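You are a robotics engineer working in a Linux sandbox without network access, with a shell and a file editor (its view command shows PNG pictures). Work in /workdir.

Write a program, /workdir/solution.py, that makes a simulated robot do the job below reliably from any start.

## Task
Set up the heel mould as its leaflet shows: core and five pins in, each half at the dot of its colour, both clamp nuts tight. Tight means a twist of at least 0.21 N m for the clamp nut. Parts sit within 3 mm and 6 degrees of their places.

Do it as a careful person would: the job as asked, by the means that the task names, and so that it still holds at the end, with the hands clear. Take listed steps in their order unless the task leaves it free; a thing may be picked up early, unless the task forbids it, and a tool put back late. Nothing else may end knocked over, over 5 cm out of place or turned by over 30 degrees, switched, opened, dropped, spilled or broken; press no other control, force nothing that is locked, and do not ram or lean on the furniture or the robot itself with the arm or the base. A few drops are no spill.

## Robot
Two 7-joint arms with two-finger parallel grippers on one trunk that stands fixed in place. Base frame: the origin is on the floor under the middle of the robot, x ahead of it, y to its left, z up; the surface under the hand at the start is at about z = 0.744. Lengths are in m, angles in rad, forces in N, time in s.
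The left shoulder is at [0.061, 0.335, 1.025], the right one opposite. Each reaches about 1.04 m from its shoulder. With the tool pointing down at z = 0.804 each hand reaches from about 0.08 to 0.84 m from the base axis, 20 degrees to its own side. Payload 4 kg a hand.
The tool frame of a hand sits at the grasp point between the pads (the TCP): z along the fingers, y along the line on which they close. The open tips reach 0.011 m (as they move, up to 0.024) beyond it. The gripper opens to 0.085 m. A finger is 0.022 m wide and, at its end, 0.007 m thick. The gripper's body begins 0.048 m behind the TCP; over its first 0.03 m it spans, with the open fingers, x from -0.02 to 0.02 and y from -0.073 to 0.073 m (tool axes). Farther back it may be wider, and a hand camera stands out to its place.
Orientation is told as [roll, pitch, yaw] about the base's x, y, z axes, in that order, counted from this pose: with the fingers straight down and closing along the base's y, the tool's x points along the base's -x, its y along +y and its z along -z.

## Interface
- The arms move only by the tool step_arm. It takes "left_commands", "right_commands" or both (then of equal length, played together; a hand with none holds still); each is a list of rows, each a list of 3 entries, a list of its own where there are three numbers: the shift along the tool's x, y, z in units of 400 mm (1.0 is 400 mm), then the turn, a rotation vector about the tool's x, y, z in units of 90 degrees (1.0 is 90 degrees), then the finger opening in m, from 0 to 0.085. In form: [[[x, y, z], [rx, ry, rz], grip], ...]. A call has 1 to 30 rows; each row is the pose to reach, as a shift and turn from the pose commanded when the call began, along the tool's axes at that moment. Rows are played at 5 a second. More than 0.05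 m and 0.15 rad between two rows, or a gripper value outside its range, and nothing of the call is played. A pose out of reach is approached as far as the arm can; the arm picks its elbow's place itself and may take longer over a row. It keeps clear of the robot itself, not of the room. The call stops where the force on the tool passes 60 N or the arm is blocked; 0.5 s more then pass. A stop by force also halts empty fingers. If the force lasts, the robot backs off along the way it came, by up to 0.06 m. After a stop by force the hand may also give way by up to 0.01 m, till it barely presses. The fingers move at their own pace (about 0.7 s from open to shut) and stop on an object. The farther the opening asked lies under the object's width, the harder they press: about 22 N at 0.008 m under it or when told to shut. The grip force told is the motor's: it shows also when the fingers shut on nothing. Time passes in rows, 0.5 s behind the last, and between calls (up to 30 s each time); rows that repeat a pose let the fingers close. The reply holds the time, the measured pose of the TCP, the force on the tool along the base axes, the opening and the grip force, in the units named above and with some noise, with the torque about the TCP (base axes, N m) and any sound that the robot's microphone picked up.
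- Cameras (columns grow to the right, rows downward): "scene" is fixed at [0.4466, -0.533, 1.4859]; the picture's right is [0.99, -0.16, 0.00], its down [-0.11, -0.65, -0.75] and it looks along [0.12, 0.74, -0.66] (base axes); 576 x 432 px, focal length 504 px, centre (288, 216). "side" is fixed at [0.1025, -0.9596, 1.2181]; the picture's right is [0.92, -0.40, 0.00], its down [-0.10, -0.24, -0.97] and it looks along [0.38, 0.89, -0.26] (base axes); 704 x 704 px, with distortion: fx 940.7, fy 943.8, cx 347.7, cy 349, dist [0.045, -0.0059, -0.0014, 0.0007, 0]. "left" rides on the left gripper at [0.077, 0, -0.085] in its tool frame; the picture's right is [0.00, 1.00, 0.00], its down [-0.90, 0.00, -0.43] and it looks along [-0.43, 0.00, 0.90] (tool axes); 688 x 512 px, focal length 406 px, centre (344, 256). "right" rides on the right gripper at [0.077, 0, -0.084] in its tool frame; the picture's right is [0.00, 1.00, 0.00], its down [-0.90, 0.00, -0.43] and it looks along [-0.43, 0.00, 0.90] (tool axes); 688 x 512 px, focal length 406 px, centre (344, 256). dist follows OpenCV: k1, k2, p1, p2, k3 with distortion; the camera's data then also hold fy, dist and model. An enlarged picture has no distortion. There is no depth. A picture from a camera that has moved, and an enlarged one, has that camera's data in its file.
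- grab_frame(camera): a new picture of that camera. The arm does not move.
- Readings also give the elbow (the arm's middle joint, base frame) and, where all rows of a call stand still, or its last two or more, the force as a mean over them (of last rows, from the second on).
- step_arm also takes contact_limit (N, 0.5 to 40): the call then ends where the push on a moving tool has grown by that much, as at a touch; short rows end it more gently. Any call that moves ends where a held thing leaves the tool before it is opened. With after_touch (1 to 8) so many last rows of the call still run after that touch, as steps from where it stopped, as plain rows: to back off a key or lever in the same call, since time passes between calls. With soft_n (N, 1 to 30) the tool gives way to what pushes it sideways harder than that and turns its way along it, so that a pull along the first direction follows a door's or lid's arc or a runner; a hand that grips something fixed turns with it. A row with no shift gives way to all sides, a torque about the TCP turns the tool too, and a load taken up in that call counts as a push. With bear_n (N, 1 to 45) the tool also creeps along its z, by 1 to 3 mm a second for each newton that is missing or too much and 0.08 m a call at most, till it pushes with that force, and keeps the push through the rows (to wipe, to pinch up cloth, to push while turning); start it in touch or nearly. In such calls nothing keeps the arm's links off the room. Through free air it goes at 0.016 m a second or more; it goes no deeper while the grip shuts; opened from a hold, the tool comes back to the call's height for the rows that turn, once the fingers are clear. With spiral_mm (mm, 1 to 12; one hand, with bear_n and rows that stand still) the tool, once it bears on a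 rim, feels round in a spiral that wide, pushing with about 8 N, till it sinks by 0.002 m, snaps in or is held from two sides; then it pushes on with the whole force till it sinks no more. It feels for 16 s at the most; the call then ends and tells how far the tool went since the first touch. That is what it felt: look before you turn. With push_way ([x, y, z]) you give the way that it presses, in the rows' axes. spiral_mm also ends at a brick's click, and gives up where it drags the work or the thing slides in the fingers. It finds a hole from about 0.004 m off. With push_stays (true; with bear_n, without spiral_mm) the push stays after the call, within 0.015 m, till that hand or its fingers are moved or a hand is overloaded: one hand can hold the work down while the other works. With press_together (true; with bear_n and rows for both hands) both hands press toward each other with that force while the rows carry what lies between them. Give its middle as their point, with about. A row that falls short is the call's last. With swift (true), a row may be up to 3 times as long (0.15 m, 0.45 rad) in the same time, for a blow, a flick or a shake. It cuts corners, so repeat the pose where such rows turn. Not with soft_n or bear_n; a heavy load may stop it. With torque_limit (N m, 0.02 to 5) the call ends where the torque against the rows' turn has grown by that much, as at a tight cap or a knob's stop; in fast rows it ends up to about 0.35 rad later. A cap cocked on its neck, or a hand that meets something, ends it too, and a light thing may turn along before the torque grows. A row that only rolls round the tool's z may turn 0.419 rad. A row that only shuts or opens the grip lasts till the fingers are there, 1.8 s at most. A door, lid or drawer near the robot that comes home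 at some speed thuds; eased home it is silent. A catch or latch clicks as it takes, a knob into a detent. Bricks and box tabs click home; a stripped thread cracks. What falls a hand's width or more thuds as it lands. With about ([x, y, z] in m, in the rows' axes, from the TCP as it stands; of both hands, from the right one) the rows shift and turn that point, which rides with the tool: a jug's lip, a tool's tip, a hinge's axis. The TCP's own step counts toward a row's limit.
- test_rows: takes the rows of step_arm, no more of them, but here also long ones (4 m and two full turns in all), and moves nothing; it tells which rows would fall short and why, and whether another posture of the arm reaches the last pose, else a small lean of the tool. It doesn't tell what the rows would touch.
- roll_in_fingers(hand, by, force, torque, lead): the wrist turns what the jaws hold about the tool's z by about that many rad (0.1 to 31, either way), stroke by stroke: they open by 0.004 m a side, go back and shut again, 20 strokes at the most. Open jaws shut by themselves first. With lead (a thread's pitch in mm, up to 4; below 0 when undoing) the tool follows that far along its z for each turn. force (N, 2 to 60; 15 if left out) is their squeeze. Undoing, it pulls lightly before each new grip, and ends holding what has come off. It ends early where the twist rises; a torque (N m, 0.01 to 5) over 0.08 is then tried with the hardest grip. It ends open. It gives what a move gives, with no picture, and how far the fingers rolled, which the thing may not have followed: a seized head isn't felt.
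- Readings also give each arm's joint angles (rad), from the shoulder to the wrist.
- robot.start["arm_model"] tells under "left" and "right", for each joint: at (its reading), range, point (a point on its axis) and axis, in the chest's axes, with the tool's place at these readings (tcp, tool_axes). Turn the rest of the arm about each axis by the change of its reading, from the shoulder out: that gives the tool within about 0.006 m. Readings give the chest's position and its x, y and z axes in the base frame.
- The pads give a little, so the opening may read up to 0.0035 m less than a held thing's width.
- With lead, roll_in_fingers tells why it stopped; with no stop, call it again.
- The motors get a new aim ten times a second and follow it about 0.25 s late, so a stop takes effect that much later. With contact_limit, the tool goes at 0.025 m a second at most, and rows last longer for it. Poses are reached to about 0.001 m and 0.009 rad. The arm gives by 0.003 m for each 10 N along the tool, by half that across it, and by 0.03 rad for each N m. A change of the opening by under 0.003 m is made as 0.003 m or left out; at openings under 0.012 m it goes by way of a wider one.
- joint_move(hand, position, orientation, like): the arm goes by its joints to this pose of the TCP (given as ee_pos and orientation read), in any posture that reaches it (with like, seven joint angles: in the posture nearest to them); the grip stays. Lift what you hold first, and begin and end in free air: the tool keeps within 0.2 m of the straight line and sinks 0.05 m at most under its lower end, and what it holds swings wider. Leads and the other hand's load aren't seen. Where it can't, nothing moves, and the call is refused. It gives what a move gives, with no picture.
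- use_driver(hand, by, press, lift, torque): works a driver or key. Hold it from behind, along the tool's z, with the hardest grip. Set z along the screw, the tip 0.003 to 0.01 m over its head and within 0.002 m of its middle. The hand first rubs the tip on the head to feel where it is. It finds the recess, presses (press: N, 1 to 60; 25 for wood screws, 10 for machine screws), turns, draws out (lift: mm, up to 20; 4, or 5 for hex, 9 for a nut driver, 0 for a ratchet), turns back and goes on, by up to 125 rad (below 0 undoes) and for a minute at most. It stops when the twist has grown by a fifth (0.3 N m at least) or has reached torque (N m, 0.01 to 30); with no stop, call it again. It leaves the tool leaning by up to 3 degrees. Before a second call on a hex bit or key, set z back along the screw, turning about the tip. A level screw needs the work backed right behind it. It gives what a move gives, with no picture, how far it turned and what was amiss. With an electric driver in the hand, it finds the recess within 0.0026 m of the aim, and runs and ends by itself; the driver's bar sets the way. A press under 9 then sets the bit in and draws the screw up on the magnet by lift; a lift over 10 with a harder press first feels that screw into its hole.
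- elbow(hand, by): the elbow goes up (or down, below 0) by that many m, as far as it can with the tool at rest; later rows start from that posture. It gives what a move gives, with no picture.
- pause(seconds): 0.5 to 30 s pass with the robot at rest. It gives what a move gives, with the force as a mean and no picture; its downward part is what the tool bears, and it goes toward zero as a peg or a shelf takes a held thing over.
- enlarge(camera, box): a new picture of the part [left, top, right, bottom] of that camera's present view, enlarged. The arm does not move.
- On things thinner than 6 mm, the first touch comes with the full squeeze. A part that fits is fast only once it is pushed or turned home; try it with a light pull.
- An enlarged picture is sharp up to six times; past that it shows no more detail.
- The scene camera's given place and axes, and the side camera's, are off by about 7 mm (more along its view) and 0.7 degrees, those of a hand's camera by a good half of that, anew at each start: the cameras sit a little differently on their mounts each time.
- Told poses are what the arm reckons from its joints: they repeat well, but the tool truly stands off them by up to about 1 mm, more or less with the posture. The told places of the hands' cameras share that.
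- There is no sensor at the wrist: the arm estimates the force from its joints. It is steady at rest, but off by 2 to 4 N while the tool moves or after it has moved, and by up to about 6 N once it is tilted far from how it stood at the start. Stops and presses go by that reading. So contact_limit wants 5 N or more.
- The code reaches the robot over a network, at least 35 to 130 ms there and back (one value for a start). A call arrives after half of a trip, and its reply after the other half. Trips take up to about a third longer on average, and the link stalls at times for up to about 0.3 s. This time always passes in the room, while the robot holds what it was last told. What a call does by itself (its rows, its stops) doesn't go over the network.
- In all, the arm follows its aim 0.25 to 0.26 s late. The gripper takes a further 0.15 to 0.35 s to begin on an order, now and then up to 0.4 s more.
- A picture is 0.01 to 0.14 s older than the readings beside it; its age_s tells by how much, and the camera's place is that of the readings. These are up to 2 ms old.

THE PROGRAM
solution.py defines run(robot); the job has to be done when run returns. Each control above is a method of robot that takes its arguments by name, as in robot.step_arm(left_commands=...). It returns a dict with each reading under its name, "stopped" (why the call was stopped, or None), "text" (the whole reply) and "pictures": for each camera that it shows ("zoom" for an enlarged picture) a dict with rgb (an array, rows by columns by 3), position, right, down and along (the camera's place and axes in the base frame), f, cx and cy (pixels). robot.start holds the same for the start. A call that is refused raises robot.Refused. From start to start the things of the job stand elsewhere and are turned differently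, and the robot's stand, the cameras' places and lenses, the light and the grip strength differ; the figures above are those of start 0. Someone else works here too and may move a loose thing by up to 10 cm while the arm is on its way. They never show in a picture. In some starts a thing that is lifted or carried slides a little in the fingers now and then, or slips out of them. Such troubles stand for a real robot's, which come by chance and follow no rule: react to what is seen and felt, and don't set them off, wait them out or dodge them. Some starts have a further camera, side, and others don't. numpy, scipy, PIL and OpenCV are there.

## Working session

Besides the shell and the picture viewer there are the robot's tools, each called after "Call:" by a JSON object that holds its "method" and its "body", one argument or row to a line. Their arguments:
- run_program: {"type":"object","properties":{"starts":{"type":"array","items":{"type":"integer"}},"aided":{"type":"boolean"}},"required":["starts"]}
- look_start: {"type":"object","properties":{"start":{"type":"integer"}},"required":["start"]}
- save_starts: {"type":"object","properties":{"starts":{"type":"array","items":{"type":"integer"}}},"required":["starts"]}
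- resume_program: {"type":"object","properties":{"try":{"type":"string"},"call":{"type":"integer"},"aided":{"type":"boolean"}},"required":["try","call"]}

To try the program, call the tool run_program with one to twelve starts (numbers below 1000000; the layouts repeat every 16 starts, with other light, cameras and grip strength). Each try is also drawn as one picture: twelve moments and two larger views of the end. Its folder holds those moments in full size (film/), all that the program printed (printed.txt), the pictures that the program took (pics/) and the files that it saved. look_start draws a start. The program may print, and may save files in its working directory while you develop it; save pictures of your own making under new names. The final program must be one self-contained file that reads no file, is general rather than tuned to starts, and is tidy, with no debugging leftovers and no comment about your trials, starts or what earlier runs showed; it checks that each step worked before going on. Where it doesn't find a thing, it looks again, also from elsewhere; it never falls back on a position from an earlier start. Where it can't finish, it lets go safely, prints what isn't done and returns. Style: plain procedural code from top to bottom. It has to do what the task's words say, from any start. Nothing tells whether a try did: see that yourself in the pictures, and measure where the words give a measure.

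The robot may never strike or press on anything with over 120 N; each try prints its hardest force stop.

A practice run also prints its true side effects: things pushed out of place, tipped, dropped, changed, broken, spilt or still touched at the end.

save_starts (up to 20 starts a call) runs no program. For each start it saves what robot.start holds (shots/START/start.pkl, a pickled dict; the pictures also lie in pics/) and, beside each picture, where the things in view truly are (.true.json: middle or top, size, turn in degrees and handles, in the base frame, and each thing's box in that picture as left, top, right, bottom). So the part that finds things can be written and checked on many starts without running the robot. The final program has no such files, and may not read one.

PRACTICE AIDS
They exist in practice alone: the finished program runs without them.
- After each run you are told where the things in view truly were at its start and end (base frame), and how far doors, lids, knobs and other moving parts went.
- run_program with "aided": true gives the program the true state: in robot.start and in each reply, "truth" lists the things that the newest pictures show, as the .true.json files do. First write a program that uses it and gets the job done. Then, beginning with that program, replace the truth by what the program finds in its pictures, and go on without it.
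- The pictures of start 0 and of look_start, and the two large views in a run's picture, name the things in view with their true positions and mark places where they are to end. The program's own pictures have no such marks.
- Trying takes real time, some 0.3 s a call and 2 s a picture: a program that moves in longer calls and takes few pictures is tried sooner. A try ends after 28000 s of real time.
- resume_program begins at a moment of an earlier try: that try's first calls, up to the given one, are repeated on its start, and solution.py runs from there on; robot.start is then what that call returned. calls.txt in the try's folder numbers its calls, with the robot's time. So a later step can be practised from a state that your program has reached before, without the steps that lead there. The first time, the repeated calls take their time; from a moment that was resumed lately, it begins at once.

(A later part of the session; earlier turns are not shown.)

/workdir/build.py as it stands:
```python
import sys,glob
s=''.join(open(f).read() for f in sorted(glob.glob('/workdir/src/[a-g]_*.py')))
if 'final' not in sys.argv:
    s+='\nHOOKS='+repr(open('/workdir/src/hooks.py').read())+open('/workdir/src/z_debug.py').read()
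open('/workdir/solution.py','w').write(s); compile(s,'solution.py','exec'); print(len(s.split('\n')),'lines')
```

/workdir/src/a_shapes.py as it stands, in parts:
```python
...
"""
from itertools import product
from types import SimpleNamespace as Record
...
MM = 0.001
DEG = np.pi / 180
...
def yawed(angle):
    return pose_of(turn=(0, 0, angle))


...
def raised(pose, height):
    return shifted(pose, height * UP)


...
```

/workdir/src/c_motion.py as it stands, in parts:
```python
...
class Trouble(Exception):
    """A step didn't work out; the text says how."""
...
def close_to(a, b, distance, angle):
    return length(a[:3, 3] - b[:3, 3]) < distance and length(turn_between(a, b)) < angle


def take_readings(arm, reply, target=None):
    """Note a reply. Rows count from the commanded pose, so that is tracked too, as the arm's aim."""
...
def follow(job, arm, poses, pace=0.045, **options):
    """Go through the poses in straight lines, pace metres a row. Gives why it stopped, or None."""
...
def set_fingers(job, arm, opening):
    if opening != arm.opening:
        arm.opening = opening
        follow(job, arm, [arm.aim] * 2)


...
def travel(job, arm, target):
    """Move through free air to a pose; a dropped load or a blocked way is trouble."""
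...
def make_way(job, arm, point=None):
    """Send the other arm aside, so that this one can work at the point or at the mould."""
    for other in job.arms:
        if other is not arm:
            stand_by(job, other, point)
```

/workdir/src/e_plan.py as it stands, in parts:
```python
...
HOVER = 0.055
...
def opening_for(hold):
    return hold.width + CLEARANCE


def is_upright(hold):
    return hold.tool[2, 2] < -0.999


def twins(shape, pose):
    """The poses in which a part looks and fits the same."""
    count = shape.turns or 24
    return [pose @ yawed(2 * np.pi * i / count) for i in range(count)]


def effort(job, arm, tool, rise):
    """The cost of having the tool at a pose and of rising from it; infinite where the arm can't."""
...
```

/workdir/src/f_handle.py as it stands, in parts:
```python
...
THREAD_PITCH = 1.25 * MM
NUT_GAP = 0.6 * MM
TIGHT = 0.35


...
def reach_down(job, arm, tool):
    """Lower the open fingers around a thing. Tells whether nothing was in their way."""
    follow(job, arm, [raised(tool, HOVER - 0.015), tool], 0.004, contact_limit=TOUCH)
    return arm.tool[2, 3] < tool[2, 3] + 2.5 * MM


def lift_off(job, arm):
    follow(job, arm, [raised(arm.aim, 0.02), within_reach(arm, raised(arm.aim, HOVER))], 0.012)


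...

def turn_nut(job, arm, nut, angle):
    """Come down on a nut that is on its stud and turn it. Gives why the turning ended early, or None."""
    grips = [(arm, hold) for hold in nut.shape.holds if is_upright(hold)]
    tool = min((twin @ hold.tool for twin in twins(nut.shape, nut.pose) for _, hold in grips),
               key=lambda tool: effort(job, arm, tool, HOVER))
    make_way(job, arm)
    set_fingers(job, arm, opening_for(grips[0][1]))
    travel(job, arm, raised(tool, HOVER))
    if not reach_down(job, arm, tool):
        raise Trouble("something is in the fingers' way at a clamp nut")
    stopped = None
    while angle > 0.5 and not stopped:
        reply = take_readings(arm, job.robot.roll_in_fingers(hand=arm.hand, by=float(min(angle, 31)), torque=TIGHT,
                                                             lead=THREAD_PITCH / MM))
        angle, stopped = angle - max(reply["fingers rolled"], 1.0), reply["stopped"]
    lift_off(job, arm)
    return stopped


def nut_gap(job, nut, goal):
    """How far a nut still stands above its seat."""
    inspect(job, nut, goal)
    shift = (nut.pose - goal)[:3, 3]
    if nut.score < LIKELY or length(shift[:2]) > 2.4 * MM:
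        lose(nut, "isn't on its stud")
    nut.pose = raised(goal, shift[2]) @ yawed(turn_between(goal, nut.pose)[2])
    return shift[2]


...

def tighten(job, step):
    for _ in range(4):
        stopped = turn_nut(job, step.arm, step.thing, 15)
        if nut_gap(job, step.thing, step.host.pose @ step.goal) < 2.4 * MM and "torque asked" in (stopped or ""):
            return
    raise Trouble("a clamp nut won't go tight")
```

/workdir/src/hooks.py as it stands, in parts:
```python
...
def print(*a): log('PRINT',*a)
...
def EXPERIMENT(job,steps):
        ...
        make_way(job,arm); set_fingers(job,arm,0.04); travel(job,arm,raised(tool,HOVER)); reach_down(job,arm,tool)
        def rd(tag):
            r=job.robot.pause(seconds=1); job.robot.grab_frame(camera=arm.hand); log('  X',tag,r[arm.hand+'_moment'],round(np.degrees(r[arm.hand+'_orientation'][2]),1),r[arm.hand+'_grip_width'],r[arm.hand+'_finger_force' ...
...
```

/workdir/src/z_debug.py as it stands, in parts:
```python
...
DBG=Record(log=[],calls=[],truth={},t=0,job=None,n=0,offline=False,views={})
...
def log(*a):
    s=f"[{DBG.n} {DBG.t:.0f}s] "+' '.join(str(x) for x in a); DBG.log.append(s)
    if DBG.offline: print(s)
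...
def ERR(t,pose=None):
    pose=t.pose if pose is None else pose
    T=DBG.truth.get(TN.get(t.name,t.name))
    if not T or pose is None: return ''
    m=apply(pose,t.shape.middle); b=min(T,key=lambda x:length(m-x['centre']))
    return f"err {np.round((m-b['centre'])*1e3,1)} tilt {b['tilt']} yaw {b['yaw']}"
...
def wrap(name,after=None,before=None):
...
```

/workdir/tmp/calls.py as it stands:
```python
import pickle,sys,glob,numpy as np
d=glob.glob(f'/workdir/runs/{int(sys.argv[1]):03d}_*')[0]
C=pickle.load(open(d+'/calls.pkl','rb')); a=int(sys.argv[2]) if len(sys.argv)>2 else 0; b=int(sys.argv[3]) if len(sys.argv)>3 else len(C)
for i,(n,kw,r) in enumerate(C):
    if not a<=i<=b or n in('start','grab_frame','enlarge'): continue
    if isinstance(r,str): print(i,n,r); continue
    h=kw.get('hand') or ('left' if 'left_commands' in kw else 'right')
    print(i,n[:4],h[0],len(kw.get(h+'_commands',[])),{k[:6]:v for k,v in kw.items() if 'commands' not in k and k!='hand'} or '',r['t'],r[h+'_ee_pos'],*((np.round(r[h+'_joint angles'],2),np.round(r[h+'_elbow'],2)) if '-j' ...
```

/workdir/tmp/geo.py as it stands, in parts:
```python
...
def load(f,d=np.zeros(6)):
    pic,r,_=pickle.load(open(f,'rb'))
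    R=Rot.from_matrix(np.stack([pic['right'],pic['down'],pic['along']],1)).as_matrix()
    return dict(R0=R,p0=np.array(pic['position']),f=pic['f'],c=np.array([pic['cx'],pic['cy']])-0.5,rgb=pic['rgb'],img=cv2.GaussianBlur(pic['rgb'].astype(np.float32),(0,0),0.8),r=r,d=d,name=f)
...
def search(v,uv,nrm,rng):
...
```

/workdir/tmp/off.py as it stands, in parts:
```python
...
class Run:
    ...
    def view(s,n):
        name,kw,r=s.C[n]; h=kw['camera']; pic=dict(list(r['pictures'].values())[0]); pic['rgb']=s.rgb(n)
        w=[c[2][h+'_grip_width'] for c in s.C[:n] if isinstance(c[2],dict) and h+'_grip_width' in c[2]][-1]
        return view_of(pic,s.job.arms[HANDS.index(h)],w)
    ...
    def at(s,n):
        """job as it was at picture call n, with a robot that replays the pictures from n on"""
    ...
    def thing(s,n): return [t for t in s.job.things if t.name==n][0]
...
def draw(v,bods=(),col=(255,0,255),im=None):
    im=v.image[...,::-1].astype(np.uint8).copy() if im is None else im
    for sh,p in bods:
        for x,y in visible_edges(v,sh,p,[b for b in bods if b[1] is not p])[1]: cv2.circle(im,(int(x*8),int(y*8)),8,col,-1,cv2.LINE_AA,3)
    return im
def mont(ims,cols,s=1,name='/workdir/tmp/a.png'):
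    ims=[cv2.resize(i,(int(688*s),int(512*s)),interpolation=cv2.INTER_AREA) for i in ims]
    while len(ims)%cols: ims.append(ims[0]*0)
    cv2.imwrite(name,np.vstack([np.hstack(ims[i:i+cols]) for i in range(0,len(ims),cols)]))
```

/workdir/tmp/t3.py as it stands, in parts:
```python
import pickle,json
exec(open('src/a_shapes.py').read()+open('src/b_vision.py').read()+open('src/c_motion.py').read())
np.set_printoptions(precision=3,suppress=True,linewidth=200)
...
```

```bash
cd /workdir && ls src runs && cat src/g_job.py && cat src/e_plan.py | sed -n 1,200p | tail -50
```

```text
runs:
002_start0
003_start0
004_start0
005_start0
007_start2
008_start0
008_start10
008_start11
008_start2
008_start7
008_start9
009_start9
010_start4
011_start4
012_start4
013_start4

src:
a_shapes.py
b_vision.py
c_motion.py
d_sight.py
e_plan.py
f_handle.py
g_job.py
hooks.py
z_debug.py


# ---------------------------------------------------------------- the job

def thing_of(name):
    return Record(name=name, shape=SHAPES[name], pose=None, score=0.0, last_seen=None, seated=False, tried=[])


def step_of(name, host, place, way):
    """place: (x, y, z) on the host. way: the part's way in, as rows of x and y from its place, z and pitch."""
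    path = [pose_of(MM * np.array([place[0] + x, place[1] + y, z]), (0, pitch * DEG, 0)) for x, y, z, pitch in way]
    return Record(name=name, host=host, goal=pose_of(MM * np.array(place)), path=path, thing=None, arm=None)


def straight(start, end):
    return [(0, 0, start, 0), (0, 0, end, 0)]


def leaflet(base, top):
    """The steps in their order. The core goes in round end first, the halves slide in from where there is room."""
    return [step_of("core", base, (0, 0, -12),
                    [(-1.5, 0, 5, 10), (-1.5, 0, -0.8, 10), (0.6, 0, -0.8, 10), (0.5, 0, -3.5, 0), (0, 0, -12, 0)]),
            *[step_of("pin", base, (*hole, -12), straight(2.5, -4.5)) for hole in PIN_HOLES],
            step_of("chase frame", base, (0, 0, 0), straight(56.5, 0)),
            step_of("red half", base, (0, 0, 0), [(0, 1.2, 21, 0), (0, 1.2, 8, 0), (0, -0.8, 3, 0), (0, -0.8, 0, 0)]),
            step_of("blue half", base, (0, 0, 0), [(0, 2, 28.5, 0), (0, 2, 22, 0), (0, 0.1, 17, 0), (0, 0.1, 0, 0)]),
            step_of("top plate", base, (0, 0, 26), straight(56.5, 26)),
            step_of("sprue bush", top, (0, 0, 0.5), straight(16.5, 0.5)),
            *[step_of("clamp nut", base, (*stud, 40), straight(56.5, 48)) for stud in STUDS]]


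def get_bearings(job):
    """Find the base plate, learn how the cameras sit, and map the bench."""
    find_base(job)
    poses = []
    for arm in job.arms:
        make_way(job, arm, job.base.pose[:3, 3] - (0, 0.12 * arm.side, 0))
        poses.append(calibrate(job, arm))
    job.base.pose = between(*poses, 0.5)
    job.floor = job.base.pose[2, 3] - PLATE_HEIGHT
    survey(job)
    for pin, seat in zip(named(job, "pin"), rack_seats(job)):
        pin.pose = seat


def complete(job, step):
    """Keep at a step till its part is seen to sit at its place."""
    thing = next(thing for thing in named(job, step.name) if not thing.seated)
    for _ in range(8):
        try:
            if thing.pose is None:
                seek(job, thing, step)
            fit_part(job, thing, step)
        except (Trouble, job.robot.Refused) as trouble:
            print(f"Trying again: {trouble}")
            for arm in job.arms:
                if arm.load is not None:
                    put_aside(job, arm)
        if thing.seated:
            return
    raise Trouble(f"the {step.name} couldn't be put in")


def run(robot):
    names = [*SHAPES, "clamp nut"] + ["pin"] * 4
    job = Record(robot=robot, arms=[arm_of(robot.start, hand) for hand in HANDS],
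                 things=[thing_of(name) for name in names], floor=BENCH_HEIGHT, clutter=np.zeros((0, 3)))
    job.base, job.rack = named(job, "base plate") + named(job, "pin rack")
    steps = leaflet(job.base, *named(job, "top plate"))
    get_bearings(job)
    for step in steps:
        complete(job, step)
    for step in (steps[-1], steps[-2], steps[-1]):
        tighten(job, step)
    EXPERIMENT(job, steps)
    for arm in job.arms:
        stand_by(job, arm)
    for arm, hold in grips:
        best = (np.inf, None)
        for cost, twin in ranked((effort(job, arm, twin @ hold.tool, rise), twin) for twin in poses)[::-1]:
            if cost < best[0]:
                cost += crowding(job, points, twin @ hold.tool, opening_for(hold))
                best = (cost, twin) if cost < best[0] else best
        found.append(best)
    return found


def rests(job, thing, points):
    """Poses in which a part can be put down: at a few roomy spots before the mould, a pin in the rack."""
    if thing.name == "pin":
        pins = [pose for shape, pose in bodies(job, thing) if shape is thing.shape]
        return [seat for seat in rack_seats(job) if all(length((pin - seat)[:2, 3]) > 5 * MM for pin in pins)]
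    room = cKDTree(points[:, :2]).query(job.room[:, :2])[0] - thing.shape.radius
    merit = np.minimum(room, 0.07) - 0.2 * length(job.room[:, :2] - job.base.pose[:2, 3] * (0.7, 0.5))
    spots = []
    for spot in job.room[np.argsort(-merit)][np.sort(-merit) < 0.2 - merit.max()]:
        if len(spots) < 4 and all(length(spot - other) > 0.08 for other in spots):
            spots.append(spot)
    return [shifted(resting(thing.shape, tilt, yaw * DEG), spot)
            for spot in spots for tilt in thing.shape.tilts if tilt in (0, 90)
            for yaw in (range(0, 360, 30) if tilt or thing.shape.turns else [0])]


def plan(job, thing, step):
    """The next move for a part: straight to its place, or else to a spot where it can be gripped anew."""
    points = obstacles(job, thing)
    grips = [(arm, hold) for arm in job.arms for hold in thing.shape.holds]
    taking = stances(job, thing, thing.pose, grips, HOVER, points)
    rise = step.path[0][2, 3] - step.path[-1][2, 3] + 0.01
    placing = stances(job, thing, step.host.pose @ step.path[-1], grips, rise, points)
    if step.name == "clamp nut":
        placing = [entry if is_upright(hold) else (np.inf, None) for entry, (_, hold) in zip(placing, grips)]
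    moves = [Record(cost=taking[i][0] + cost, grip=i, end=end, final=True) for i, (cost, end) in enumerate(placing)]
    if min(move.cost for move in moves) > 5:
        firsts, lasts = ([i for i, (cost, _) in enumerate(found) if cost < min(min(found, key=lambda e: e[0])[0] + 3, 99)]
                         for found in (taking, placing))
        for rest in rests(job, thing, points):
            onward = stances(job, thing, rest, [grips[i] for i in lasts], HOVER, points)
            onward = min([cost + placing[i][0] for i, (cost, _) in zip(lasts, onward)], default=np.inf)
            ends = stances(job, thing, rest, [grips[i] for i in firsts], HOVER, points) if onward < 99 else []
            moves += [Record(cost=2 + taking[i][0] + cost + onward, grip=i, end=end, final=False)
                      for i, (cost, end) in zip(firsts, ends)]
    move = min(moves, key=lambda move: move.cost)
    if move.cost == np.inf:
        raise Trouble(f"there is no way to grip the {thing.name} where it is")
    (move.arm, move.hold), move.start = grips[move.grip], taking[move.grip][1]
    return move
```

View /workdir/runs/013_start4/film.png

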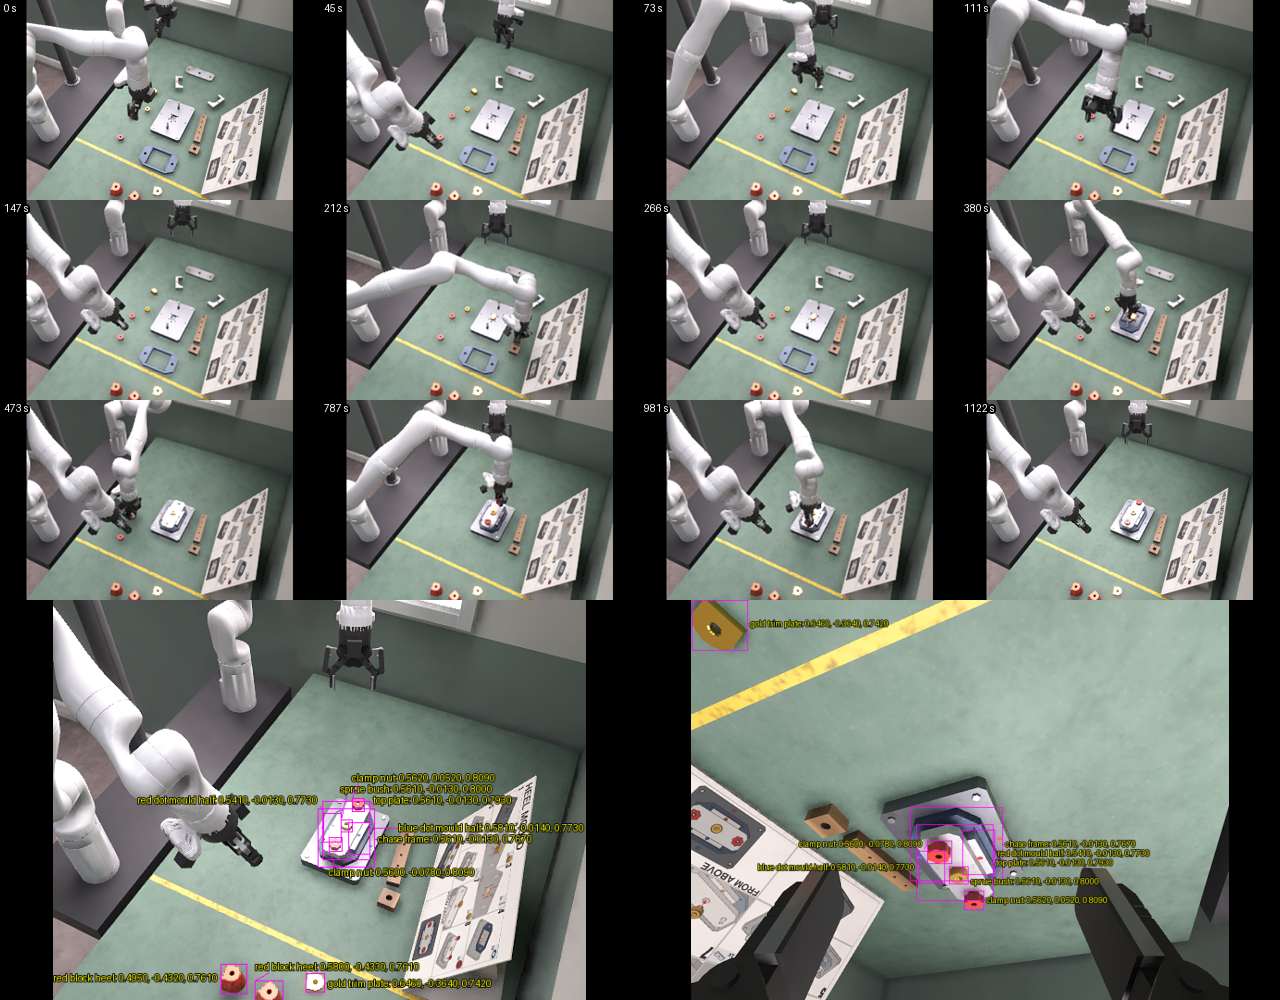

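```bash
cd /workdir && sed -n 386,393p runs/013_start4/calls.txt | cut -c1-120; cat > solution.py <<'E'
import numpy as np, pickle
def run(robot):
    h='right'; out={}
    def step(turn,grip,n=1,**kw):
        return robot.step_arm(right_commands=[[[0,0,0],[0,0,turn*(i+1)/n/90],grip] for i in range(n)],**kw)
    def rec(r): return [r[h+'_orientation'][2],*r[h+'_moment'],r[h+'_grip_width'],r[h+'_finger_force']]
    out['free']=[rec(step(2,0.04)) for _ in range(30)]
    r=step(-60,0.04,10,torque_limit=0.08); print('free back',r['stopped'])
    r=step(30,0.04,10,torque_limit=0.08); print('free fwd',r['stopped'])
    r=step(-60,0.04,10,torque_limit=0.15); print('free back',r['stopped'])
    step(0,0,3)
    out['grip']=[rec(step(2,0.0)) for _ in range(52)]
    step(0,0.04,3)
    r=step(-100,0.04,10)
    for lim in (0.1,0.2,0.25,0.3,0.35,0.4,0.5):
        step(0,0,3); a=robot.pause(seconds=0.5); r=step(60,0,30,torque_limit=lim); b=step(0,0.04,3)
        d=np.degrees((a[h+'_orientation'][2]-r[h+'_orientation'][2]+np.pi)%(2*np.pi)-np.pi)
        print(lim,round(d,1),a[h+'_moment'][2],r[h+'_moment'][2],b[h+'_moment'][2],(r['stopped'] or '')[:110]); step(-d,0.04,10)
    pickle.dump(out,open('out.pkl','wb'))
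E
```

```text
386 1022.2 s enlarge
387 1023.3 s step_arm
388 1025.1 s step_arm
389 1028.8 s step_arm
390 1030.4 s pause
391 1030.5 s grab_frame
392 1032.0 s step_arm
393 1033.6 s pause
```

Call:
{"method": "resume_program", "body": {
  "try": "013_start4",
  "call": 390,
  "aided": true
}}

```text
start 4: the program ran to its end; ended at 1171 s after 123 calls; force stops 0; side effects: none; picture: runs/014_start4/film.png
truly, at the start (base frame, m): pocket core middle [0.4, 0.11, 0.751], turned -23.0 degrees; core pin middle [0.692, 0.061, 0.758], turned -83.0 degrees; core pin middle [0.696, 0.029, 0.758], turned -83.0 degrees; core pin middle [0.7, -0.003, 0.758], turned -83.0 degrees; core pin middle [0.703, -0.034, 0.758], turned -83.0 degrees; core pin middle [0.707, -0.066, 0.758], turned -83.0 degrees; chase frame middle [0.588, -0.235, 0.745], turned 1.0 degrees; red dot mould half middle [0.494, 0.223, 0.751], turned -66.0 degrees; blue dot mould half middle [0.717, 0.18, 0.751], turned -116.0 degrees; top plate middle [0.568, 0.345, 0.745], turned -3.0 degrees; sprue bush middle [0.422, -0.015, 0.751], turned -46.0 degrees; clamp nut middle [0.37, -0.08, 0.747], turned -90.0 degrees; clamp nut middle [0.381, -0.211, 0.747], turned -91.0 degrees; red block heel middle [0.495, -0.432, 0.761], turned -79.0 degrees; gold trim plate middle [0.646, -0.364, 0.742], turned -76.0 degrees; bush stand middle [0.715, -0.125, 0.748], turned -91.0 degrees
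truly, at the end (base frame, m): pocket core middle [0.561, -0.01, 0.761], turned -92.0 degrees; core pin middle [0.544, -0.025, 0.763], turned 149.0 degrees; core pin middle [0.578, -0.025, 0.763], turned 180.0 degrees; core pin middle [0.561, -0.035, 0.763], turned -77.0 degrees; core pin middle [0.544, 0.008, 0.763], turned -75.0 degrees; core pin middle [0.579, 0.007, 0.763], turned -75.0 degrees; chase frame middle [0.561, -0.013, 0.767], turned -91.0 degrees; red dot mould half middle [0.541, -0.013, 0.773], turned -90.0 degrees; blue dot mould half middle [0.581, -0.014, 0.773], turned -91.0 degrees; top plate middle [0.561, -0.013, 0.793], turned 89.0 degrees; sprue bush middle [0.561, -0.013, 0.8], turned -47.0 degrees; clamp nut middle [0.56, -0.078, 0.809], turned 111.0 degrees; clamp nut middle [0.562, 0.052, 0.809], turned -32.0 degrees; core pin rack middle [0.699, -0.003, 0.746], turned -83.0 degrees; bush stand middle [0.715, -0.125, 0.748], turned -91.0 degrees; mould leaflet middle [0.885, -0.086, 0.871], turned -84.0 degrees
free back stopped in row 3 (right hand): the torque grew by the amount asked; the commanded pose is now the measured one
free fwd stopped in row 5 (right hand): the torque grew by the amount asked; the commanded pose is now the measured one
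free back stopped in row 5 (right hand): the torque grew by the amount asked; the commanded pose is now the measured one
0.1 0.5 -0.13 -0.51 -0.18 stopped in row 2 (right hand): the torque grew by the amount asked; the commanded pose is now the measured one
0.2 0.5 -0.19 -0.4 -0.16 stopped in row 2 (right hand): the torque grew by the amount asked; the commanded pose is now the measured one
0.25 1.1 -0.13 -0.49 -0.2 stopped in row 2 (right hand): the torque grew by the amount asked; the commanded pose is now the measured one
0.3 2.0 -0.37 -0.43 -0.2 stopped in row 3 (right hand): the torque grew by the amount asked; the commanded pose is now the measured one
0.35 2.3 -0.16 -0.36 -0.16 stopped in row 3 (right hand): the torque grew by the amount asked; the commanded pose is now the measured one
0.4 2.3 -0.32 -0.26 -0.01 stopped in row 3 (right hand): the torque grew by the amount asked; the commanded pose is now the measured one
0.5 40.2 -0.17 0.02 0.07 stopped in row 21 (right hand): the torque grew by the amount asked; the commanded pose is now the measured on
```

```bash
cd /workdir && python3 - <<'E'
import pickle,numpy as np
np.set_printoptions(precision=2,suppress=True,linewidth=200)
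o=pickle.load(open('runs/014_start4/out.pkl','rb'))
for k,v in o.items():
    v=np.array(v); print(k,'Mz',v[:,3],'\n mean',v[:,1:4].mean(0),'sd',v[:,1:4].std(0))
print(v[:,4]*1e3)
E
```

```text
free Mz [-0.05  0.   -0.03 -0.02 -0.07 -0.06 -0.03 -0.04  0.   -0.02 -0.02  0.    0.01  0.03 -0.06 -0.12 -0.01 -0.02 -0.01 -0.06 -0.07 -0.06  0.03  0.09  0.13  0.13  0.05  0.01  0.    0.04] 
 mean [ 0.18 -0.01 -0.01] sd [0.05 0.07 0.06]
grip Mz [ 0.04  0.24  0.38  0.42  0.32  0.31  0.29  0.19  0.2   0.18  0.16  0.17  0.1   0.07  0.    0.12  0.06  0.06  0.    0.21  0.34  0.31  0.37  0.32  0.33  0.36  0.21  0.25  0.27  0.2   0.18  0.12  0.1
  0.07  0.09  0.04 -0.06  0.18  0.3   0.37  0.31  0.32  0.3   0.28  0.34  0.27  0.17  0.2   0.1   0.2   0.08  0.11] 
 mean [ 0.15 -0.07  0.2 ] sd [0.08 0.15 0.12]
[28.7 28.7 28.7 28.7 29.  29.  29.7 29.7 30.  30.  30.  30.  30.  30.  29.7 29.7 29.  29.  28.7 28.7 28.4 28.7 29.  29.  29.7 29.7 30.  30.  30.  30.  30.  30.  29.7 29.7 29.  29.  28.7 28.7 28.4
 28.7 29.  29.  29.7 29.7 29.7 30.  30.  30.  30.  30.  29.7 29.7]
```

```bash
cd /workdir
python3 - <<'E'
p='src/f_handle.py'; s=open(p).read()
a=s.index('def tighten')
s=s[:a]+'''def tighten(job, step):
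    """Twist a nut hard. Tells whether it sat on the top plate and bore the twist without turning."""
    nut, before = step.thing, step.thing.pose
    reply = turn_nut(job, step.arm, nut, 12)
    gap = nut_gap(job, nut, step.host.pose @ step.goal)
    slipped_at = re.search(r"([0-9.]+) N m", reply["stopped"] or "")
    twist = float(slipped_at[1]) if slipped_at else TWIST * ("torque asked" in (reply["stopped"] or ""))
    stayed = any(close_to(before, twin, 0.6 * MM, 8 * DEG) for twin in twins(nut.shape, nut.pose))
    return twist > 1.2 * TIGHT and stayed and gap < 2.4 * MM
'''
s=s.replace("TIGHT = 0.35\n","TIGHT, TWIST = 0.21, 0.35\n")
a=s.index('def turn_nut'); b=s.index('def nut_gap')
s=s[:a]+'''def turn_nut(job, arm, nut, angle):
    """Come down on a nut that is on its stud and turn it by an angle, or till it is tight. Gives the last reply."""
    holds = [hold for hold in nut.shape.holds if is_upright(hold)]
    tool = min((twin @ hold.tool for twin in twins(nut.shape, nut.pose) for hold in holds),
               key=lambda tool: effort(job, arm, tool, HOVER))
    make_way(job, arm)
    set_fingers(job, arm, opening_for(holds[0]))
    travel(job, arm, raised(tool, HOVER))
    if not reach_down(job, arm, tool):
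        raise Trouble("something is in the fingers' way at a clamp nut")
    while True:
        reply = take_readings(arm, job.robot.roll_in_fingers(hand=arm.hand, by=float(min(angle, 31)), torque=TWIST,
                                                             lead=THREAD_PITCH / MM))
        angle -= max(reply["fingers rolled"], 1.0)
        if angle < 1.5 or reply["stopped"]:
            lift_off(job, arm)
            return reply


'''+s[b:]
open(p,'w').write(s)
p='src/a_shapes.py'; s=open(p).read()
s=s.replace("from itertools import","import re\nfrom itertools import")
open(p,'w').write(s)
p='src/g_job.py'; s=open(p).read()
s=s.replace('''    for step in (steps[-1], steps[-2], steps[-1]):
        tighten(job, step)
''','''    clamp(job, steps[-2:])
''').replace('''def run(robot)''','''def clamp(job, steps):
    """Tighten the nuts in turn, till neither gives any more."""
    for _ in range(6):
        if all([tighten(job, step) for step in steps[::-1]]):
            return
    raise Trouble("the clamp nuts won't go tight")


def run(robot)''')
open(p,'w').write(s)
p='src/hooks.py'; s=open(p).read()
a=s.index("        def rd(tag)")
s=s[:a]+'''        def yaw(): job.robot.grab_frame(camera=arm.hand); return ERR(nut).split('yaw')[1]
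        def turn(a,n): return np.array([(follow(job,arm,[arm.aim@yawed(a*DEG)]),DBG.last[arm.hand+'_moment'][2])[1] for k in range(n)])
        free=turn(-4,8).mean(); y=[yaw()]; set_fingers(job,arm,0); ms=[]
        for k in range(4): ms.append(np.sort(turn(2,6))[-3:].mean().round(2)); y.append(yaw())
        log('  TWIST free',free.round(2),'held',np.array(ms),'Y',*y,DBG.last[arm.hand+'_finger_force'])
        set_fingers(job,arm,0.04); lift_off(job,arm)
wrap('tighten',lambda r,*a:log(' tight',r))
'''
open(p,'w').write(s)
E
cat > tmp/sum.py <<'E'
import sys,glob,re
for run in sys.argv[1:]:
  for d in sorted(glob.glob(f'/workdir/runs/{int(run):03d}_*'),key=lambda d:int(d.split('start')[1])):
    try: L=open(d+'/log.txt').read().split('\n')
    except OSError: print(d,'no log'); continue
    print('==',d.split('/')[-1],L[-2],'tight:',''.join(l.split()[-1][0] for l in L if ' tight ' in l))
    for l in L:
        l=re.sub(r'the force on the tool changed by as much.*','TOUCH',l); l=re.sub(r'; the commanded.*| yaw .*','',l); l=re.sub(r'-?\b0\.0\b','0',l); l=re.sub(' +',' ',l)
        m=re.search(r'(again|load|inspect) [a-z ]+ (True |False )?([01]\.?\d*) \(',l)
        if re.search('PRINT|CRASH|SEEK|SOUGHT|RELAY|REFUSED|TWIST|sound|stopped in',l) or ('roll_in' in l and 'stopped' in l and 'torque asked' not in l) or (m and (float(m[3])<0.68 or m[2]=='False ' and 'nut' not in l)): print('  ',l[:170])
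E
python3 build.py
```

```text
1492 lines
```

Call:
{"method": "run_program", "body": {
  "starts": [1,3,5,6,8,9],
  "aided": true
}}

```text
start 1: the program ran to its end; ended at 1026 s after 446 calls; force stops 0; side effects: hm nut1 is still touched; picture: runs/015_start1/film.png
truly, at the start (base frame, m): pocket core middle [0.554, 0.128, 0.748], turned -16.0 degrees; core pin middle [0.728, -0.024, 0.755], turned -91.0 degrees; core pin middle [0.727, -0.056, 0.755], turned -91.0 degrees; core pin middle [0.727, -0.088, 0.755], turned -91.0 degrees; core pin middle [0.726, -0.12, 0.755], turned -91.0 degrees; core pin middle [0.726, -0.152, 0.755], turned -91.0 degrees; chase frame middle [0.574, -0.284, 0.741], turned -6.0 degrees; red dot mould half middle [0.627, 0.129, 0.748], turned -85.0 degrees; blue dot mould half middle [0.744, 0.035, 0.748], turned 162.0 degrees; top plate middle [0.367, 0.052, 0.742], turned -76.0 degrees; sprue bush middle [0.546, -0.399, 0.747], turned 176.0 degrees; clamp nut middle [0.47, -0.154, 0.744], turned -82.0 degrees; clamp nut middle [0.414, -0.247, 0.744], turned 84.0 degrees; red block heel middle [0.492, -0.516, 0.757], turned -84.0 degrees; red block heel middle [0.577, -0.525, 0.757], turned -116.0 degrees; gold trim plate middle [0.649, -0.462, 0.739], turned -81.0 degrees
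truly, at the end (base frame, m): pocket core middle [0.597, -0.101, 0.758], turned -96.0 degrees; core pin middle [0.579, -0.114, 0.76], turned -141.0 degrees; core pin middle [0.612, -0.118, 0.76], turned -97.0 degrees; core pin middle [0.594, -0.127, 0.76], turned -79.0 degrees; core pin middle [0.581, -0.083, 0.76], turned -81.0 degrees; core pin middle [0.616, -0.087, 0.76], turned -81.0 degrees; chase frame middle [0.596, -0.104, 0.763], turned -96.0 degrees; red dot mould half middle [0.576, -0.103, 0.77], turned -96.0 degrees; blue dot mould half middle [0.616, -0.106, 0.77], turned -96.0 degrees; top plate middle [0.597, -0.105, 0.79], turned -96.0 degrees; sprue bush middle [0.597, -0.104, 0.796], turned -159.0 degrees; clamp nut middle [0.59, -0.169, 0.806], turned -105.0 degrees; clamp nut middle [0.603, -0.04, 0.805], turned 143.0 degrees; core pin rack middle [0.727, -0.089, 0.743], turned -91.0 degrees; bush stand middle [0.739, -0.23, 0.745], turned -96.0 degrees; mould leaflet middle [0.901, -0.163, 0.867], turned -100.0 degrees

start 3: the program ran to its end; ended at 1065 s after 452 calls; force stops 0; side effects: hm nut1 is still touched; picture: runs/015_start3/film.png
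truly, at the start (base frame, m): pocket core middle [0.557, 0.257, 0.747], turned -103.0 degrees; core pin middle [0.758, 0.262, 0.754], turned -83.0 degrees; core pin middle [0.762, 0.23, 0.754], turned -83.0 degrees; core pin middle [0.766, 0.198, 0.754], turned -83.0 degrees; core pin middle [0.77, 0.166, 0.754], turned -83.0 degrees; core pin middle [0.774, 0.135, 0.754], turned -83.0 degrees; chase frame middle [0.767, -0.188, 0.74], turned 2.0 degrees; red dot mould half middle [0.661, 0.237, 0.747], turned -113.0 degrees; blue dot mould half middle [0.759, 0.385, 0.747], turned 179.0 degrees; top plate middle [0.574, 0.47, 0.741], turned -51.0 degrees; sprue bush middle [0.54, 0.022, 0.747], turned -138.0 degrees; clamp nut middle [0.461, -0.055, 0.743], turned -54.0 degrees; clamp nut middle [0.45, -0.114, 0.743], turned -169.0 degrees; core pin rack middle [0.766, 0.198, 0.742], turned -83.0 degrees
truly, at the end (base frame, m): pocket core middle [0.662, 0.062, 0.757], turned -88.0 degrees; core pin middle [0.647, 0.047, 0.759], turned 135.0 degrees; core pin middle [0.679, 0.048, 0.759], turned -58.0 degrees; core pin middle [0.663, 0.037, 0.759], turned -104.0 degrees; core pin middle [0.644, 0.079, 0.759], turned 31.0 degrees; core pin middle [0.679, 0.08, 0.759], turned -89.0 degrees; chase frame middle [0.663, 0.059, 0.762], turned 92.0 degrees; red dot mould half middle [0.642, 0.059, 0.769], turned -88.0 degrees; blue dot mould half middle [0.683, 0.06, 0.769], turned -88.0 degrees; top plate middle [0.662, 0.059, 0.789], turned -88.0 degrees; sprue bush middle [0.662, 0.059, 0.795], turned -31.0 degrees; clamp nut middle [0.664, -0.006, 0.805], turned -44.0 degrees; clamp nut middle [0.66, 0.124, 0.805], turned -23.0 degrees; core pin rack middle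 [0.766, 0.198, 0.742], turned -83.0 degrees; bush stand middle [0.82, -0.047, 0.744], turned -88.0 degrees; red block heel middle [0.613, -0.362, 0.756], turned -76.0 degrees

start 5: the program ran to its end; ended at 1085 s after 447 calls; force stops 0; side effects: hm nut1 is still touched; picture: runs/015_start5/film.png
truly, at the start (base frame, m): pocket core middle [0.395, 0.037, 0.743], turned -108.0 degrees; core pin middle [0.711, 0.018, 0.75], turned -93.0 degrees; core pin middle [0.709, -0.014, 0.75], turned -93.0 degrees; core pin middle [0.707, -0.046, 0.75], turned -93.0 degrees; core pin middle [0.706, -0.078, 0.75], turned -93.0 degrees; core pin middle [0.704, -0.11, 0.75], turned -93.0 degrees; chase frame middle [0.587, -0.318, 0.737], turned 7.0 degrees; red dot mould half middle [0.632, 0.077, 0.743], turned -104.0 degrees; blue dot mould half middle [0.741, 0.104, 0.743], turned 73.0 degrees; top plate middle [0.565, 0.222, 0.737], turned -178.0 degrees; sprue bush middle [0.718, -0.301, 0.743], turned -98.0 degrees; clamp nut middle [0.456, -0.149, 0.739], turned 61.0 degrees; clamp nut middle [0.39, -0.228, 0.739], turned 84.0 degrees; red block heel middle [0.491, -0.52, 0.753], turned -82.0 degrees; red block heel middle [0.576, -0.526, 0.753], turned -114.0 degrees; bush stand middle [0.729, -0.227, 0.74], turned -94.0 degrees
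truly, at the end (base frame, m): pocket core middle [0.584, -0.102, 0.753], turned -94.0 degrees; core pin middle [0.566, -0.116, 0.755], turned -109.0 degrees; core pin middle [0.599, -0.118, 0.755], turned -95.0 degrees; core pin middle [0.581, -0.127, 0.755], turned -110.0 degrees; core pin middle [0.567, -0.084, 0.755], turned -94.0 degrees; core pin middle [0.602, -0.087, 0.755], turned -94.0 degrees; chase frame middle [0.583, -0.106, 0.759], turned -94.0 degrees; red dot mould half middle [0.562, -0.104, 0.765], turned -94.0 degrees; blue dot mould half middle [0.603, -0.107, 0.765], turned -94.0 degrees; top plate middle [0.583, -0.106, 0.785], turned -94.0 degrees; sprue bush middle [0.583, -0.106, 0.792], turned -71.0 degrees; clamp nut middle [0.578, -0.17, 0.801], turned -62.0 degrees; clamp nut middle [0.588, -0.041, 0.801], turned -136.0 degrees; core pin rack middle [0.707, -0.046, 0.738], turned -93.0 degrees; bush stand middle [0.729, -0.227, 0.74], turned -94.0 degrees; red block heel middle [0.491, -0.52, 0.753], turned -82.0 degrees

start 6: the program ran to its end; ended at 29 s after 11 calls; force stops 0; side effects: none; picture: runs/015_start6/film.png
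truly, at the start (base frame, m): pocket core middle [0.393, 0.123, 0.761], turned 110.0 degrees; core pin middle [0.725, 0.228, 0.768], turned -97.0 degrees; core pin middle [0.721, 0.196, 0.768], turned -97.0 degrees; core pin middle [0.717, 0.164, 0.768], turned -97.0 degrees; core pin middle [0.713, 0.132, 0.768], turned -97.0 degrees; core pin middle [0.709, 0.101, 0.768], turned -97.0 degrees; chase frame middle [0.595, -0.135, 0.755], turned 111.0 degrees; red dot mould half middle [0.384, 0.317, 0.761], turned -175.0 degrees; blue dot mould half middle [0.658, 0.327, 0.761], turned 162.0 degrees; top plate middle [0.54, 0.468, 0.755], turned -44.0 degrees; sprue bush middle [0.764, -0.118, 0.761], turned 23.0 degrees; clamp nut middle [0.336, -0.007, 0.757], turned -41.0 degrees; clamp nut middle [0.367, -0.082, 0.757], turned -94.0 degrees; red block heel middle [0.536, -0.344, 0.771], turned -75.0 degrees; red block heel middle [0.621, -0.339, 0.771], turned -107.0 degrees; gold trim plate middle [0.683, -0.266, 0.752], turned -72.0 degrees
truly, at the end (base frame, m): pocket core middle [0.393, 0.123, 0.761], turned 110.0 degrees; core pin middle [0.725, 0.228, 0.768], turned -97.0 degrees; core pin middle [0.721, 0.196, 0.768], turned -97.0 degrees; core pin middle [0.717, 0.164, 0.768], turned -97.0 degrees; core pin middle [0.713, 0.132, 0.768], turned -97.0 degrees; core pin middle [0.709, 0.101, 0.768], turned -97.0 degrees; chase frame middle [0.595, -0.135, 0.755], turned 111.0 degrees; red dot mould half middle [0.384, 0.317, 0.761], turned -175.0 degrees; blue dot mould half middle [0.658, 0.327, 0.761], turned 162.0 degrees; top plate middle [0.54, 0.468, 0.755], turned -44.0 degrees; sprue bush middle [0.764, -0.118, 0.761], turned 23.0 degrees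; clamp nut middle [0.336, -0.007, 0.757], turned -41.0 degrees; clamp nut middle [0.367, -0.082, 0.757], turned -94.0 degrees; red block heel middle [0.536, -0.344, 0.771], turned -75.0 degrees; red block heel middle [0.621, -0.339, 0.771], turned -107.0 degrees; core pin rack middle [0.717, 0.164, 0.756], turned -97.0 degrees

start 8: the program ran to its end; ended at 206 s after 107 calls; force stops 0; side effects: none; picture: runs/015_start8/film.png
truly, at the start (base frame, m): pocket core middle [0.468, 0.084, 0.75], turned -164.0 degrees; core pin middle [0.721, 0.035, 0.757], turned -84.0 degrees; core pin middle [0.725, 0.003, 0.757], turned -84.0 degrees; core pin middle [0.728, -0.029, 0.757], turned -84.0 degrees; core pin middle [0.731, -0.061, 0.757], turned -84.0 degrees; core pin middle [0.734, -0.092, 0.757], turned -84.0 degrees; chase frame middle [0.659, -0.262, 0.744], turned -89.0 degrees; red dot mould half middle [0.599, 0.151, 0.75], turned -125.0 degrees; blue dot mould half middle [0.726, 0.153, 0.75], turned -56.0 degrees; top plate middle [0.743, 0.29, 0.744], turned -171.0 degrees; sprue bush middle [0.789, -0.229, 0.75], turned 137.0 degrees; clamp nut middle [0.522, -0.267, 0.746], turned 40.0 degrees; clamp nut middle [0.588, -0.4, 0.746], turned -143.0 degrees; red block heel middle [0.542, -0.469, 0.76], turned -77.0 degrees; red block heel middle [0.627, -0.467, 0.76], turned -109.0 degrees; gold trim plate middle [0.691, -0.396, 0.741], turned -74.0 degrees
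truly, at the end (base frame, m): pocket core middle [0.595, -0.044, 0.76], turned -89.0 degrees; core pin middle [0.721, 0.035, 0.757], turned -84.0 degrees; core pin middle [0.725, 0.003, 0.757], turned -84.0 degrees; core pin middle [0.728, -0.029, 0.757], turned -84.0 degrees; core pin middle [0.731, -0.061, 0.757], turned -84.0 degrees; core pin middle [0.612, -0.027, 0.762], turned 166.0 degrees; chase frame middle [0.659, -0.262, 0.744], turned -89.0 degrees; red dot mould half middle [0.599, 0.151, 0.75], turned -125.0 degrees; blue dot mould half middle [0.726, 0.153, 0.75], turned -56.0 degrees; top plate middle [0.743, 0.29, 0.744], turned -171.0 degrees; sprue bush middle [0.789, -0.229, 0.75], turned 137.0 degrees; clamp nut middle [0.522, -0.267, 0.746], turned 40.0 degrees; clamp nut middle [0.588, -0.4, 0.746], turned -143.0 degrees; core pin rack middle [0.728, -0.029, 0.745], turned -84.0 degrees; bush stand middle [0.752, -0.155, 0.747], turned -89.0 degrees; mould leaflet middle [0.932, -0.1, 0.87], turned -87.0 degrees

start 9: the program ran to its end; ended at 1025 s after 457 calls; force stops 0; side effects: hm nut0 is still touched; picture: runs/015_start9/film.png
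truly, at the start (base frame, m): pocket core middle [0.559, 0.199, 0.763], turned -131.0 degrees; core pin middle [0.745, 0.179, 0.77], turned -76.0 degrees; core pin middle [0.753, 0.148, 0.77], turned -76.0 degrees; core pin middle [0.761, 0.117, 0.77], turned -76.0 degrees; core pin middle [0.769, 0.086, 0.77], turned -76.0 degrees; core pin middle [0.777, 0.055, 0.77], turned -76.0 degrees; chase frame middle [0.651, -0.139, 0.756], turned -74.0 degrees; red dot mould half middle [0.549, 0.295, 0.763], turned -15.0 degrees; blue dot mould half middle [0.674, 0.261, 0.763], turned -80.0 degrees; top plate middle [0.641, 0.43, 0.757], turned -5.0 degrees; sprue bush middle [0.827, 0.14, 0.762], turned -172.0 degrees; clamp nut middle [0.479, -0.068, 0.759], turned -141.0 degrees; clamp nut middle [0.541, -0.155, 0.759], turned -127.0 degrees; red block heel middle [0.612, -0.365, 0.772], turned -74.0 degrees; red block heel middle [0.697, -0.36, 0.772], turned -106.0 degrees
truly, at the end (base frame, m): pocket core middle [0.647, 0.061, 0.773], turned -86.0 degrees; core pin middle [0.631, 0.045, 0.775], turned 154.0 degrees; core pin middle [0.664, 0.047, 0.775], turned -41.0 degrees; core pin middle [0.648, 0.036, 0.775], turned 48.0 degrees; core pin middle [0.628, 0.077, 0.775], turned 50.0 degrees; core pin middle [0.663, 0.079, 0.775], turned -87.0 degrees; chase frame middle [0.647, 0.057, 0.778], turned -86.0 degrees; red dot mould half middle [0.626, 0.056, 0.785], turned -86.0 degrees; blue dot mould half middle [0.667, 0.059, 0.785], turned -87.0 degrees; top plate middle [0.646, 0.057, 0.805], turned 94.0 degrees; sprue bush middle [0.647, 0.057, 0.811], turned 179.0 degrees; clamp nut middle [0.643, 0.122, 0.821], turned -73.0 degrees; clamp nut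 middle [0.651, -0.007, 0.821], turned -151.0 degrees; core pin rack middle [0.761, 0.117, 0.758], turned -76.0 degrees; bush stand middle [0.808, -0.043, 0.76], turned -86.0 degrees; red block heel middle [0.612, -0.365, 0.772], turned -74.0 degrees
```

```bash
cd /workdir && python3 tmp/sum.py 15
```

```text
== 015_start1 [446 1026s] cpu 31 tight: FFTT
   [78 151s] load core 0.43 (0 0 0 | 0 0 0) err [ 0.2 -1.1 -0.1] tilt 10
   [229 335s] PLAN blue half left RELAY 5.6 (743.5 22.2 775.9 | 0 12.0 162.5) (327.2 -132.5 775.7 | 0 12.0 0)
   [240 362s] SEEK blue half [ 330. -145. 12.]
   [246 380s] SOUGHT blue half 0.97 (330.3 -164.2 734.5 | 0 0 -0.7) err [ 0.6 0.6 -0.5] tilt 0
   [446 1026s] CRASH EXPERIMENT:36 < run:1420 < run:1487 KeyError('right_finger_force')
   [446 1026s] PRINT CRASH KeyError('right_finger_force')
== 015_start3 [452 1065s] cpu 35 tight: FFTT
   [230 354s] load blue half 0.59 (-0.5 -1.4 2.4 | 0.2 0.3 0.6) err [-0. -2.1 1.9] tilt 0
   [313 642s] PLAN clamp nut right RELAY 2.7 (450.4 -114.2 763.6 | 0 0 -168.4) (465.0 110.0 763.5 | 0 0 4.3)
   [322 665s] SEEK clamp nut [465. 110. 8.]
   [329 683s] SOUGHT clamp nut 1.0 (465.8 110.9 734.3 | 0 0 4.5) err [0.8 0.9 0.3] tilt 0
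   [452 1065s] CRASH EXPERIMENT:36 < run:1420 < run:1487 KeyError('left_finger_force')
   [452 1065s] PRINT CRASH KeyError('left_finger_force')
== 015_start5 [447 1084s] cpu 31 tight: FTTT
   [447 1084s] CRASH EXPERIMENT:36 < run:1420 < run:1487 KeyError('left_finger_force')
   [447 1084s] PRINT CRASH KeyError('left_finger_force')
== 015_start6 [11 29s] cpu 1 tight: 
   [11 29s] CRASH travel:788 < calibrate:888 < w:1475 < get_bearings:1376 < w:1475 < run:1416 < run:1487 Trouble("the left hand didn't get where it was sent")
   [11 29s] PRINT CRASH Trouble("the left hand didn't get where it was sent")
== 015_start8 [107 206s] cpu 21 tight: 
   [103 197s] inspect pin False 0.92 (0.7 -0.2 -2.8 | -0.2 0.2 0) err [ 0.6 0.7 -2.5] tilt 0
   [107 206s] CRASH <lambda>:20 < w:1476 < fit_part:1324 < complete:1391 < run:1418 < run:1487 TypeError("unsupported operand type(s) for *: 'NoneType' and 'float'")
   [107 206s] PRINT CRASH TypeError("unsupported operand type(s) for *: 'NoneType' and 'float'")
== 015_start9 [457 1024s] cpu 24 tight: FTTT
   [119 204s] < step_arm stopped in row 4 (left hand): the held thing left the tool
   [119 204s] PRINT Trying again: the pin slipped out of the fingers
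   [119 204s] SEEK pin [761. 117. 51.]
   [133 210s] SOUGHT pin 0.92 (761.2 116.1 754.5 | 0.3 -0.3 104.4) err [ 0.3 -1. -0.5] tilt 1
   [288 454s] PRINT Trying again: the clamp nut wasn't caught by the fingers
   [288 454s] SEEK clamp nut [ 540. -156. 9.]
   [292 461s] SOUGHT clamp nut 1.0 (456.4 -171.4 749.4 | 0 0 26.0) err [-0.6 -1.4 -0.6] tilt 0
   [457 1024s] CRASH EXPERIMENT:36 < run:1420 < run:1487 KeyError('left_finger_force')
   [457 1024s] PRINT CRASH KeyError('left_finger_force')
```

```bash
cd /workdir && export OMP_NUM_THREADS=1 OPENBLAS_NUM_THREADS=1; sed -i "s|^d=glob.*|d=glob.glob('/workdir/runs/%03d_start%s'%(int(sys.argv[1].split(':')[0]),(sys.argv[1].split(':')+['*'])[1]))[0]|" tmp/calls.py; cat runs/015_start6/log.txt | cut -c1-400; python3 tmp/calls.py 15:6 0 11 -j; python3 - <<'E'
import pickle
C=pickle.load(open('/workdir/runs/015_start6/calls.pkl','rb')); s=C[0][2]
for h in('left','right'): print(s[h+'_ee_pos'],s[h+'_joint angles'],s[h+'_elbow'])
print(s['arm_model']['left']['range'])
E
python3 - <<'E'
exec(open('/workdir/tmp/off.py').read())
ims=[]
for st,ns in ((1,(77,78)),(3,(229,230)),(8,(102,103))):
    r=Run(15,st)
    for n in ns: j=r.at(n); ims.append(draw(r.view(n)))
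mont(ims,2,0.7)
E
```

```text
[7 26s]   < step_arm left hand out of reach, approached as far as the arm can: row 14 (row 14: joint 1 at its end (1 is at the shoulder); short by 0.005 m and 0.052 rad) | None
[8 26s]   < elbow left hand out of reach, approached as far as the arm can: row 1 | None
[9 27s]   < step_arm left hand out of reach, approached as far as the arm can: row 2 (row 2: joint 1 at its end (1 is at the shoulder); short by 0.005 m and 0.07 rad) | None
[10 28s]   < elbow left hand out of reach, approached as far as the arm can: row 1 | None
[11 29s]   < step_arm left hand out of reach, approached as far as the arm can: row 2 (row 2: joint 1 at its end (1 is at the shoulder); short by 0.005 m and 0.07 rad) | None
[11 29s] CRASH travel:788 < calibrate:888 < w:1475 < get_bearings:1376 < w:1475 < run:1416 < run:1487 Trouble("the left hand didn't get where it was sent")
[11 29s] PRINT CRASH Trouble("the left hand didn't get where it was sent")
[11 29s] cpu 1
2 step r 30  7.9 [0.4582, -0.2229, 1.0245] [ 0.07  0.19 -0.03  1.76 -0.25  1.09 -0.6 ] [ 0.14 -0.33  1.44] 
3 step r 11  10.7 [0.4644, -0.2531, 1.0056] [ 0.09  0.2   0.17  1.83 -0.42  1.05 -1.67] [ 0.15 -0.33  1.44] 
4 step l 30  17.3 [0.4514, 0.1651, 1.012] [ 2.66 -0.16  2.21  1.92  0.17  0.83 -0.46] [0.12 0.35 1.44] 
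5 step l 19  21.8 [0.4884, 0.1192, 0.9428] [ 2.99 -0.3   2.47  2.1   0.54  0.37 -2.74] [0.18 0.33 1.43] 
7 step l 19  25.5 [0.5157, 0.0626, 0.9508] [ 3.06 -0.97  1.65  1.62  1.27  1.55 -2.19] [0.4  0.35 1.27] 
8 elbo l 0 {'by': 0.1280974345530086} 26.4 [0.5154, 0.0627, 0.9507] [ 3.06 -0.96  1.66  1.62  1.26  1.54 -2.19] [0.4  0.34 1.27] 
9 step l 8  27.4 [0.5156, 0.0628, 0.9511] [ 3.06 -1.    1.61  1.62  1.3   1.59 -2.2 ] [0.41 0.35 1.26] 
10 elbo l 0 {'by': 0.13896934144678408} 28.4 [0.5156, 0.0627, 0.9511] [ 3.06 -0.98  1.63  1.62  1.28  1.56 -2.19] [0.4  0.35 1.27] 
11 step l 8  29.4 [0.517, 0.0632, 0.9511] [ 3.06 -0.98  1.63  1.62  1.28  1.56 -2.19] [0.41 0.35 1.27] 
[0.3935, 0.2378, 1.1244] [2.231, -0.461, 1.407, 1.557, 0.457, 1.656, 2.34] [0.1804, 0.4669, 1.404]
[0.4396, -0.1348, 1.079] [0.009, 0.347, -0.672, 1.408, 0.215, 1.459, 2.466] [0.2, -0.3359, 1.422]
[[-3.05433, 3.05433], [-2.19911, 2.19911], [-3.05433, 3.05433], [0.03491, 2.53073], [-3.05433, 3.05433], [-2.04204, 2.04204], [-3.05433, 3.05433]]
```

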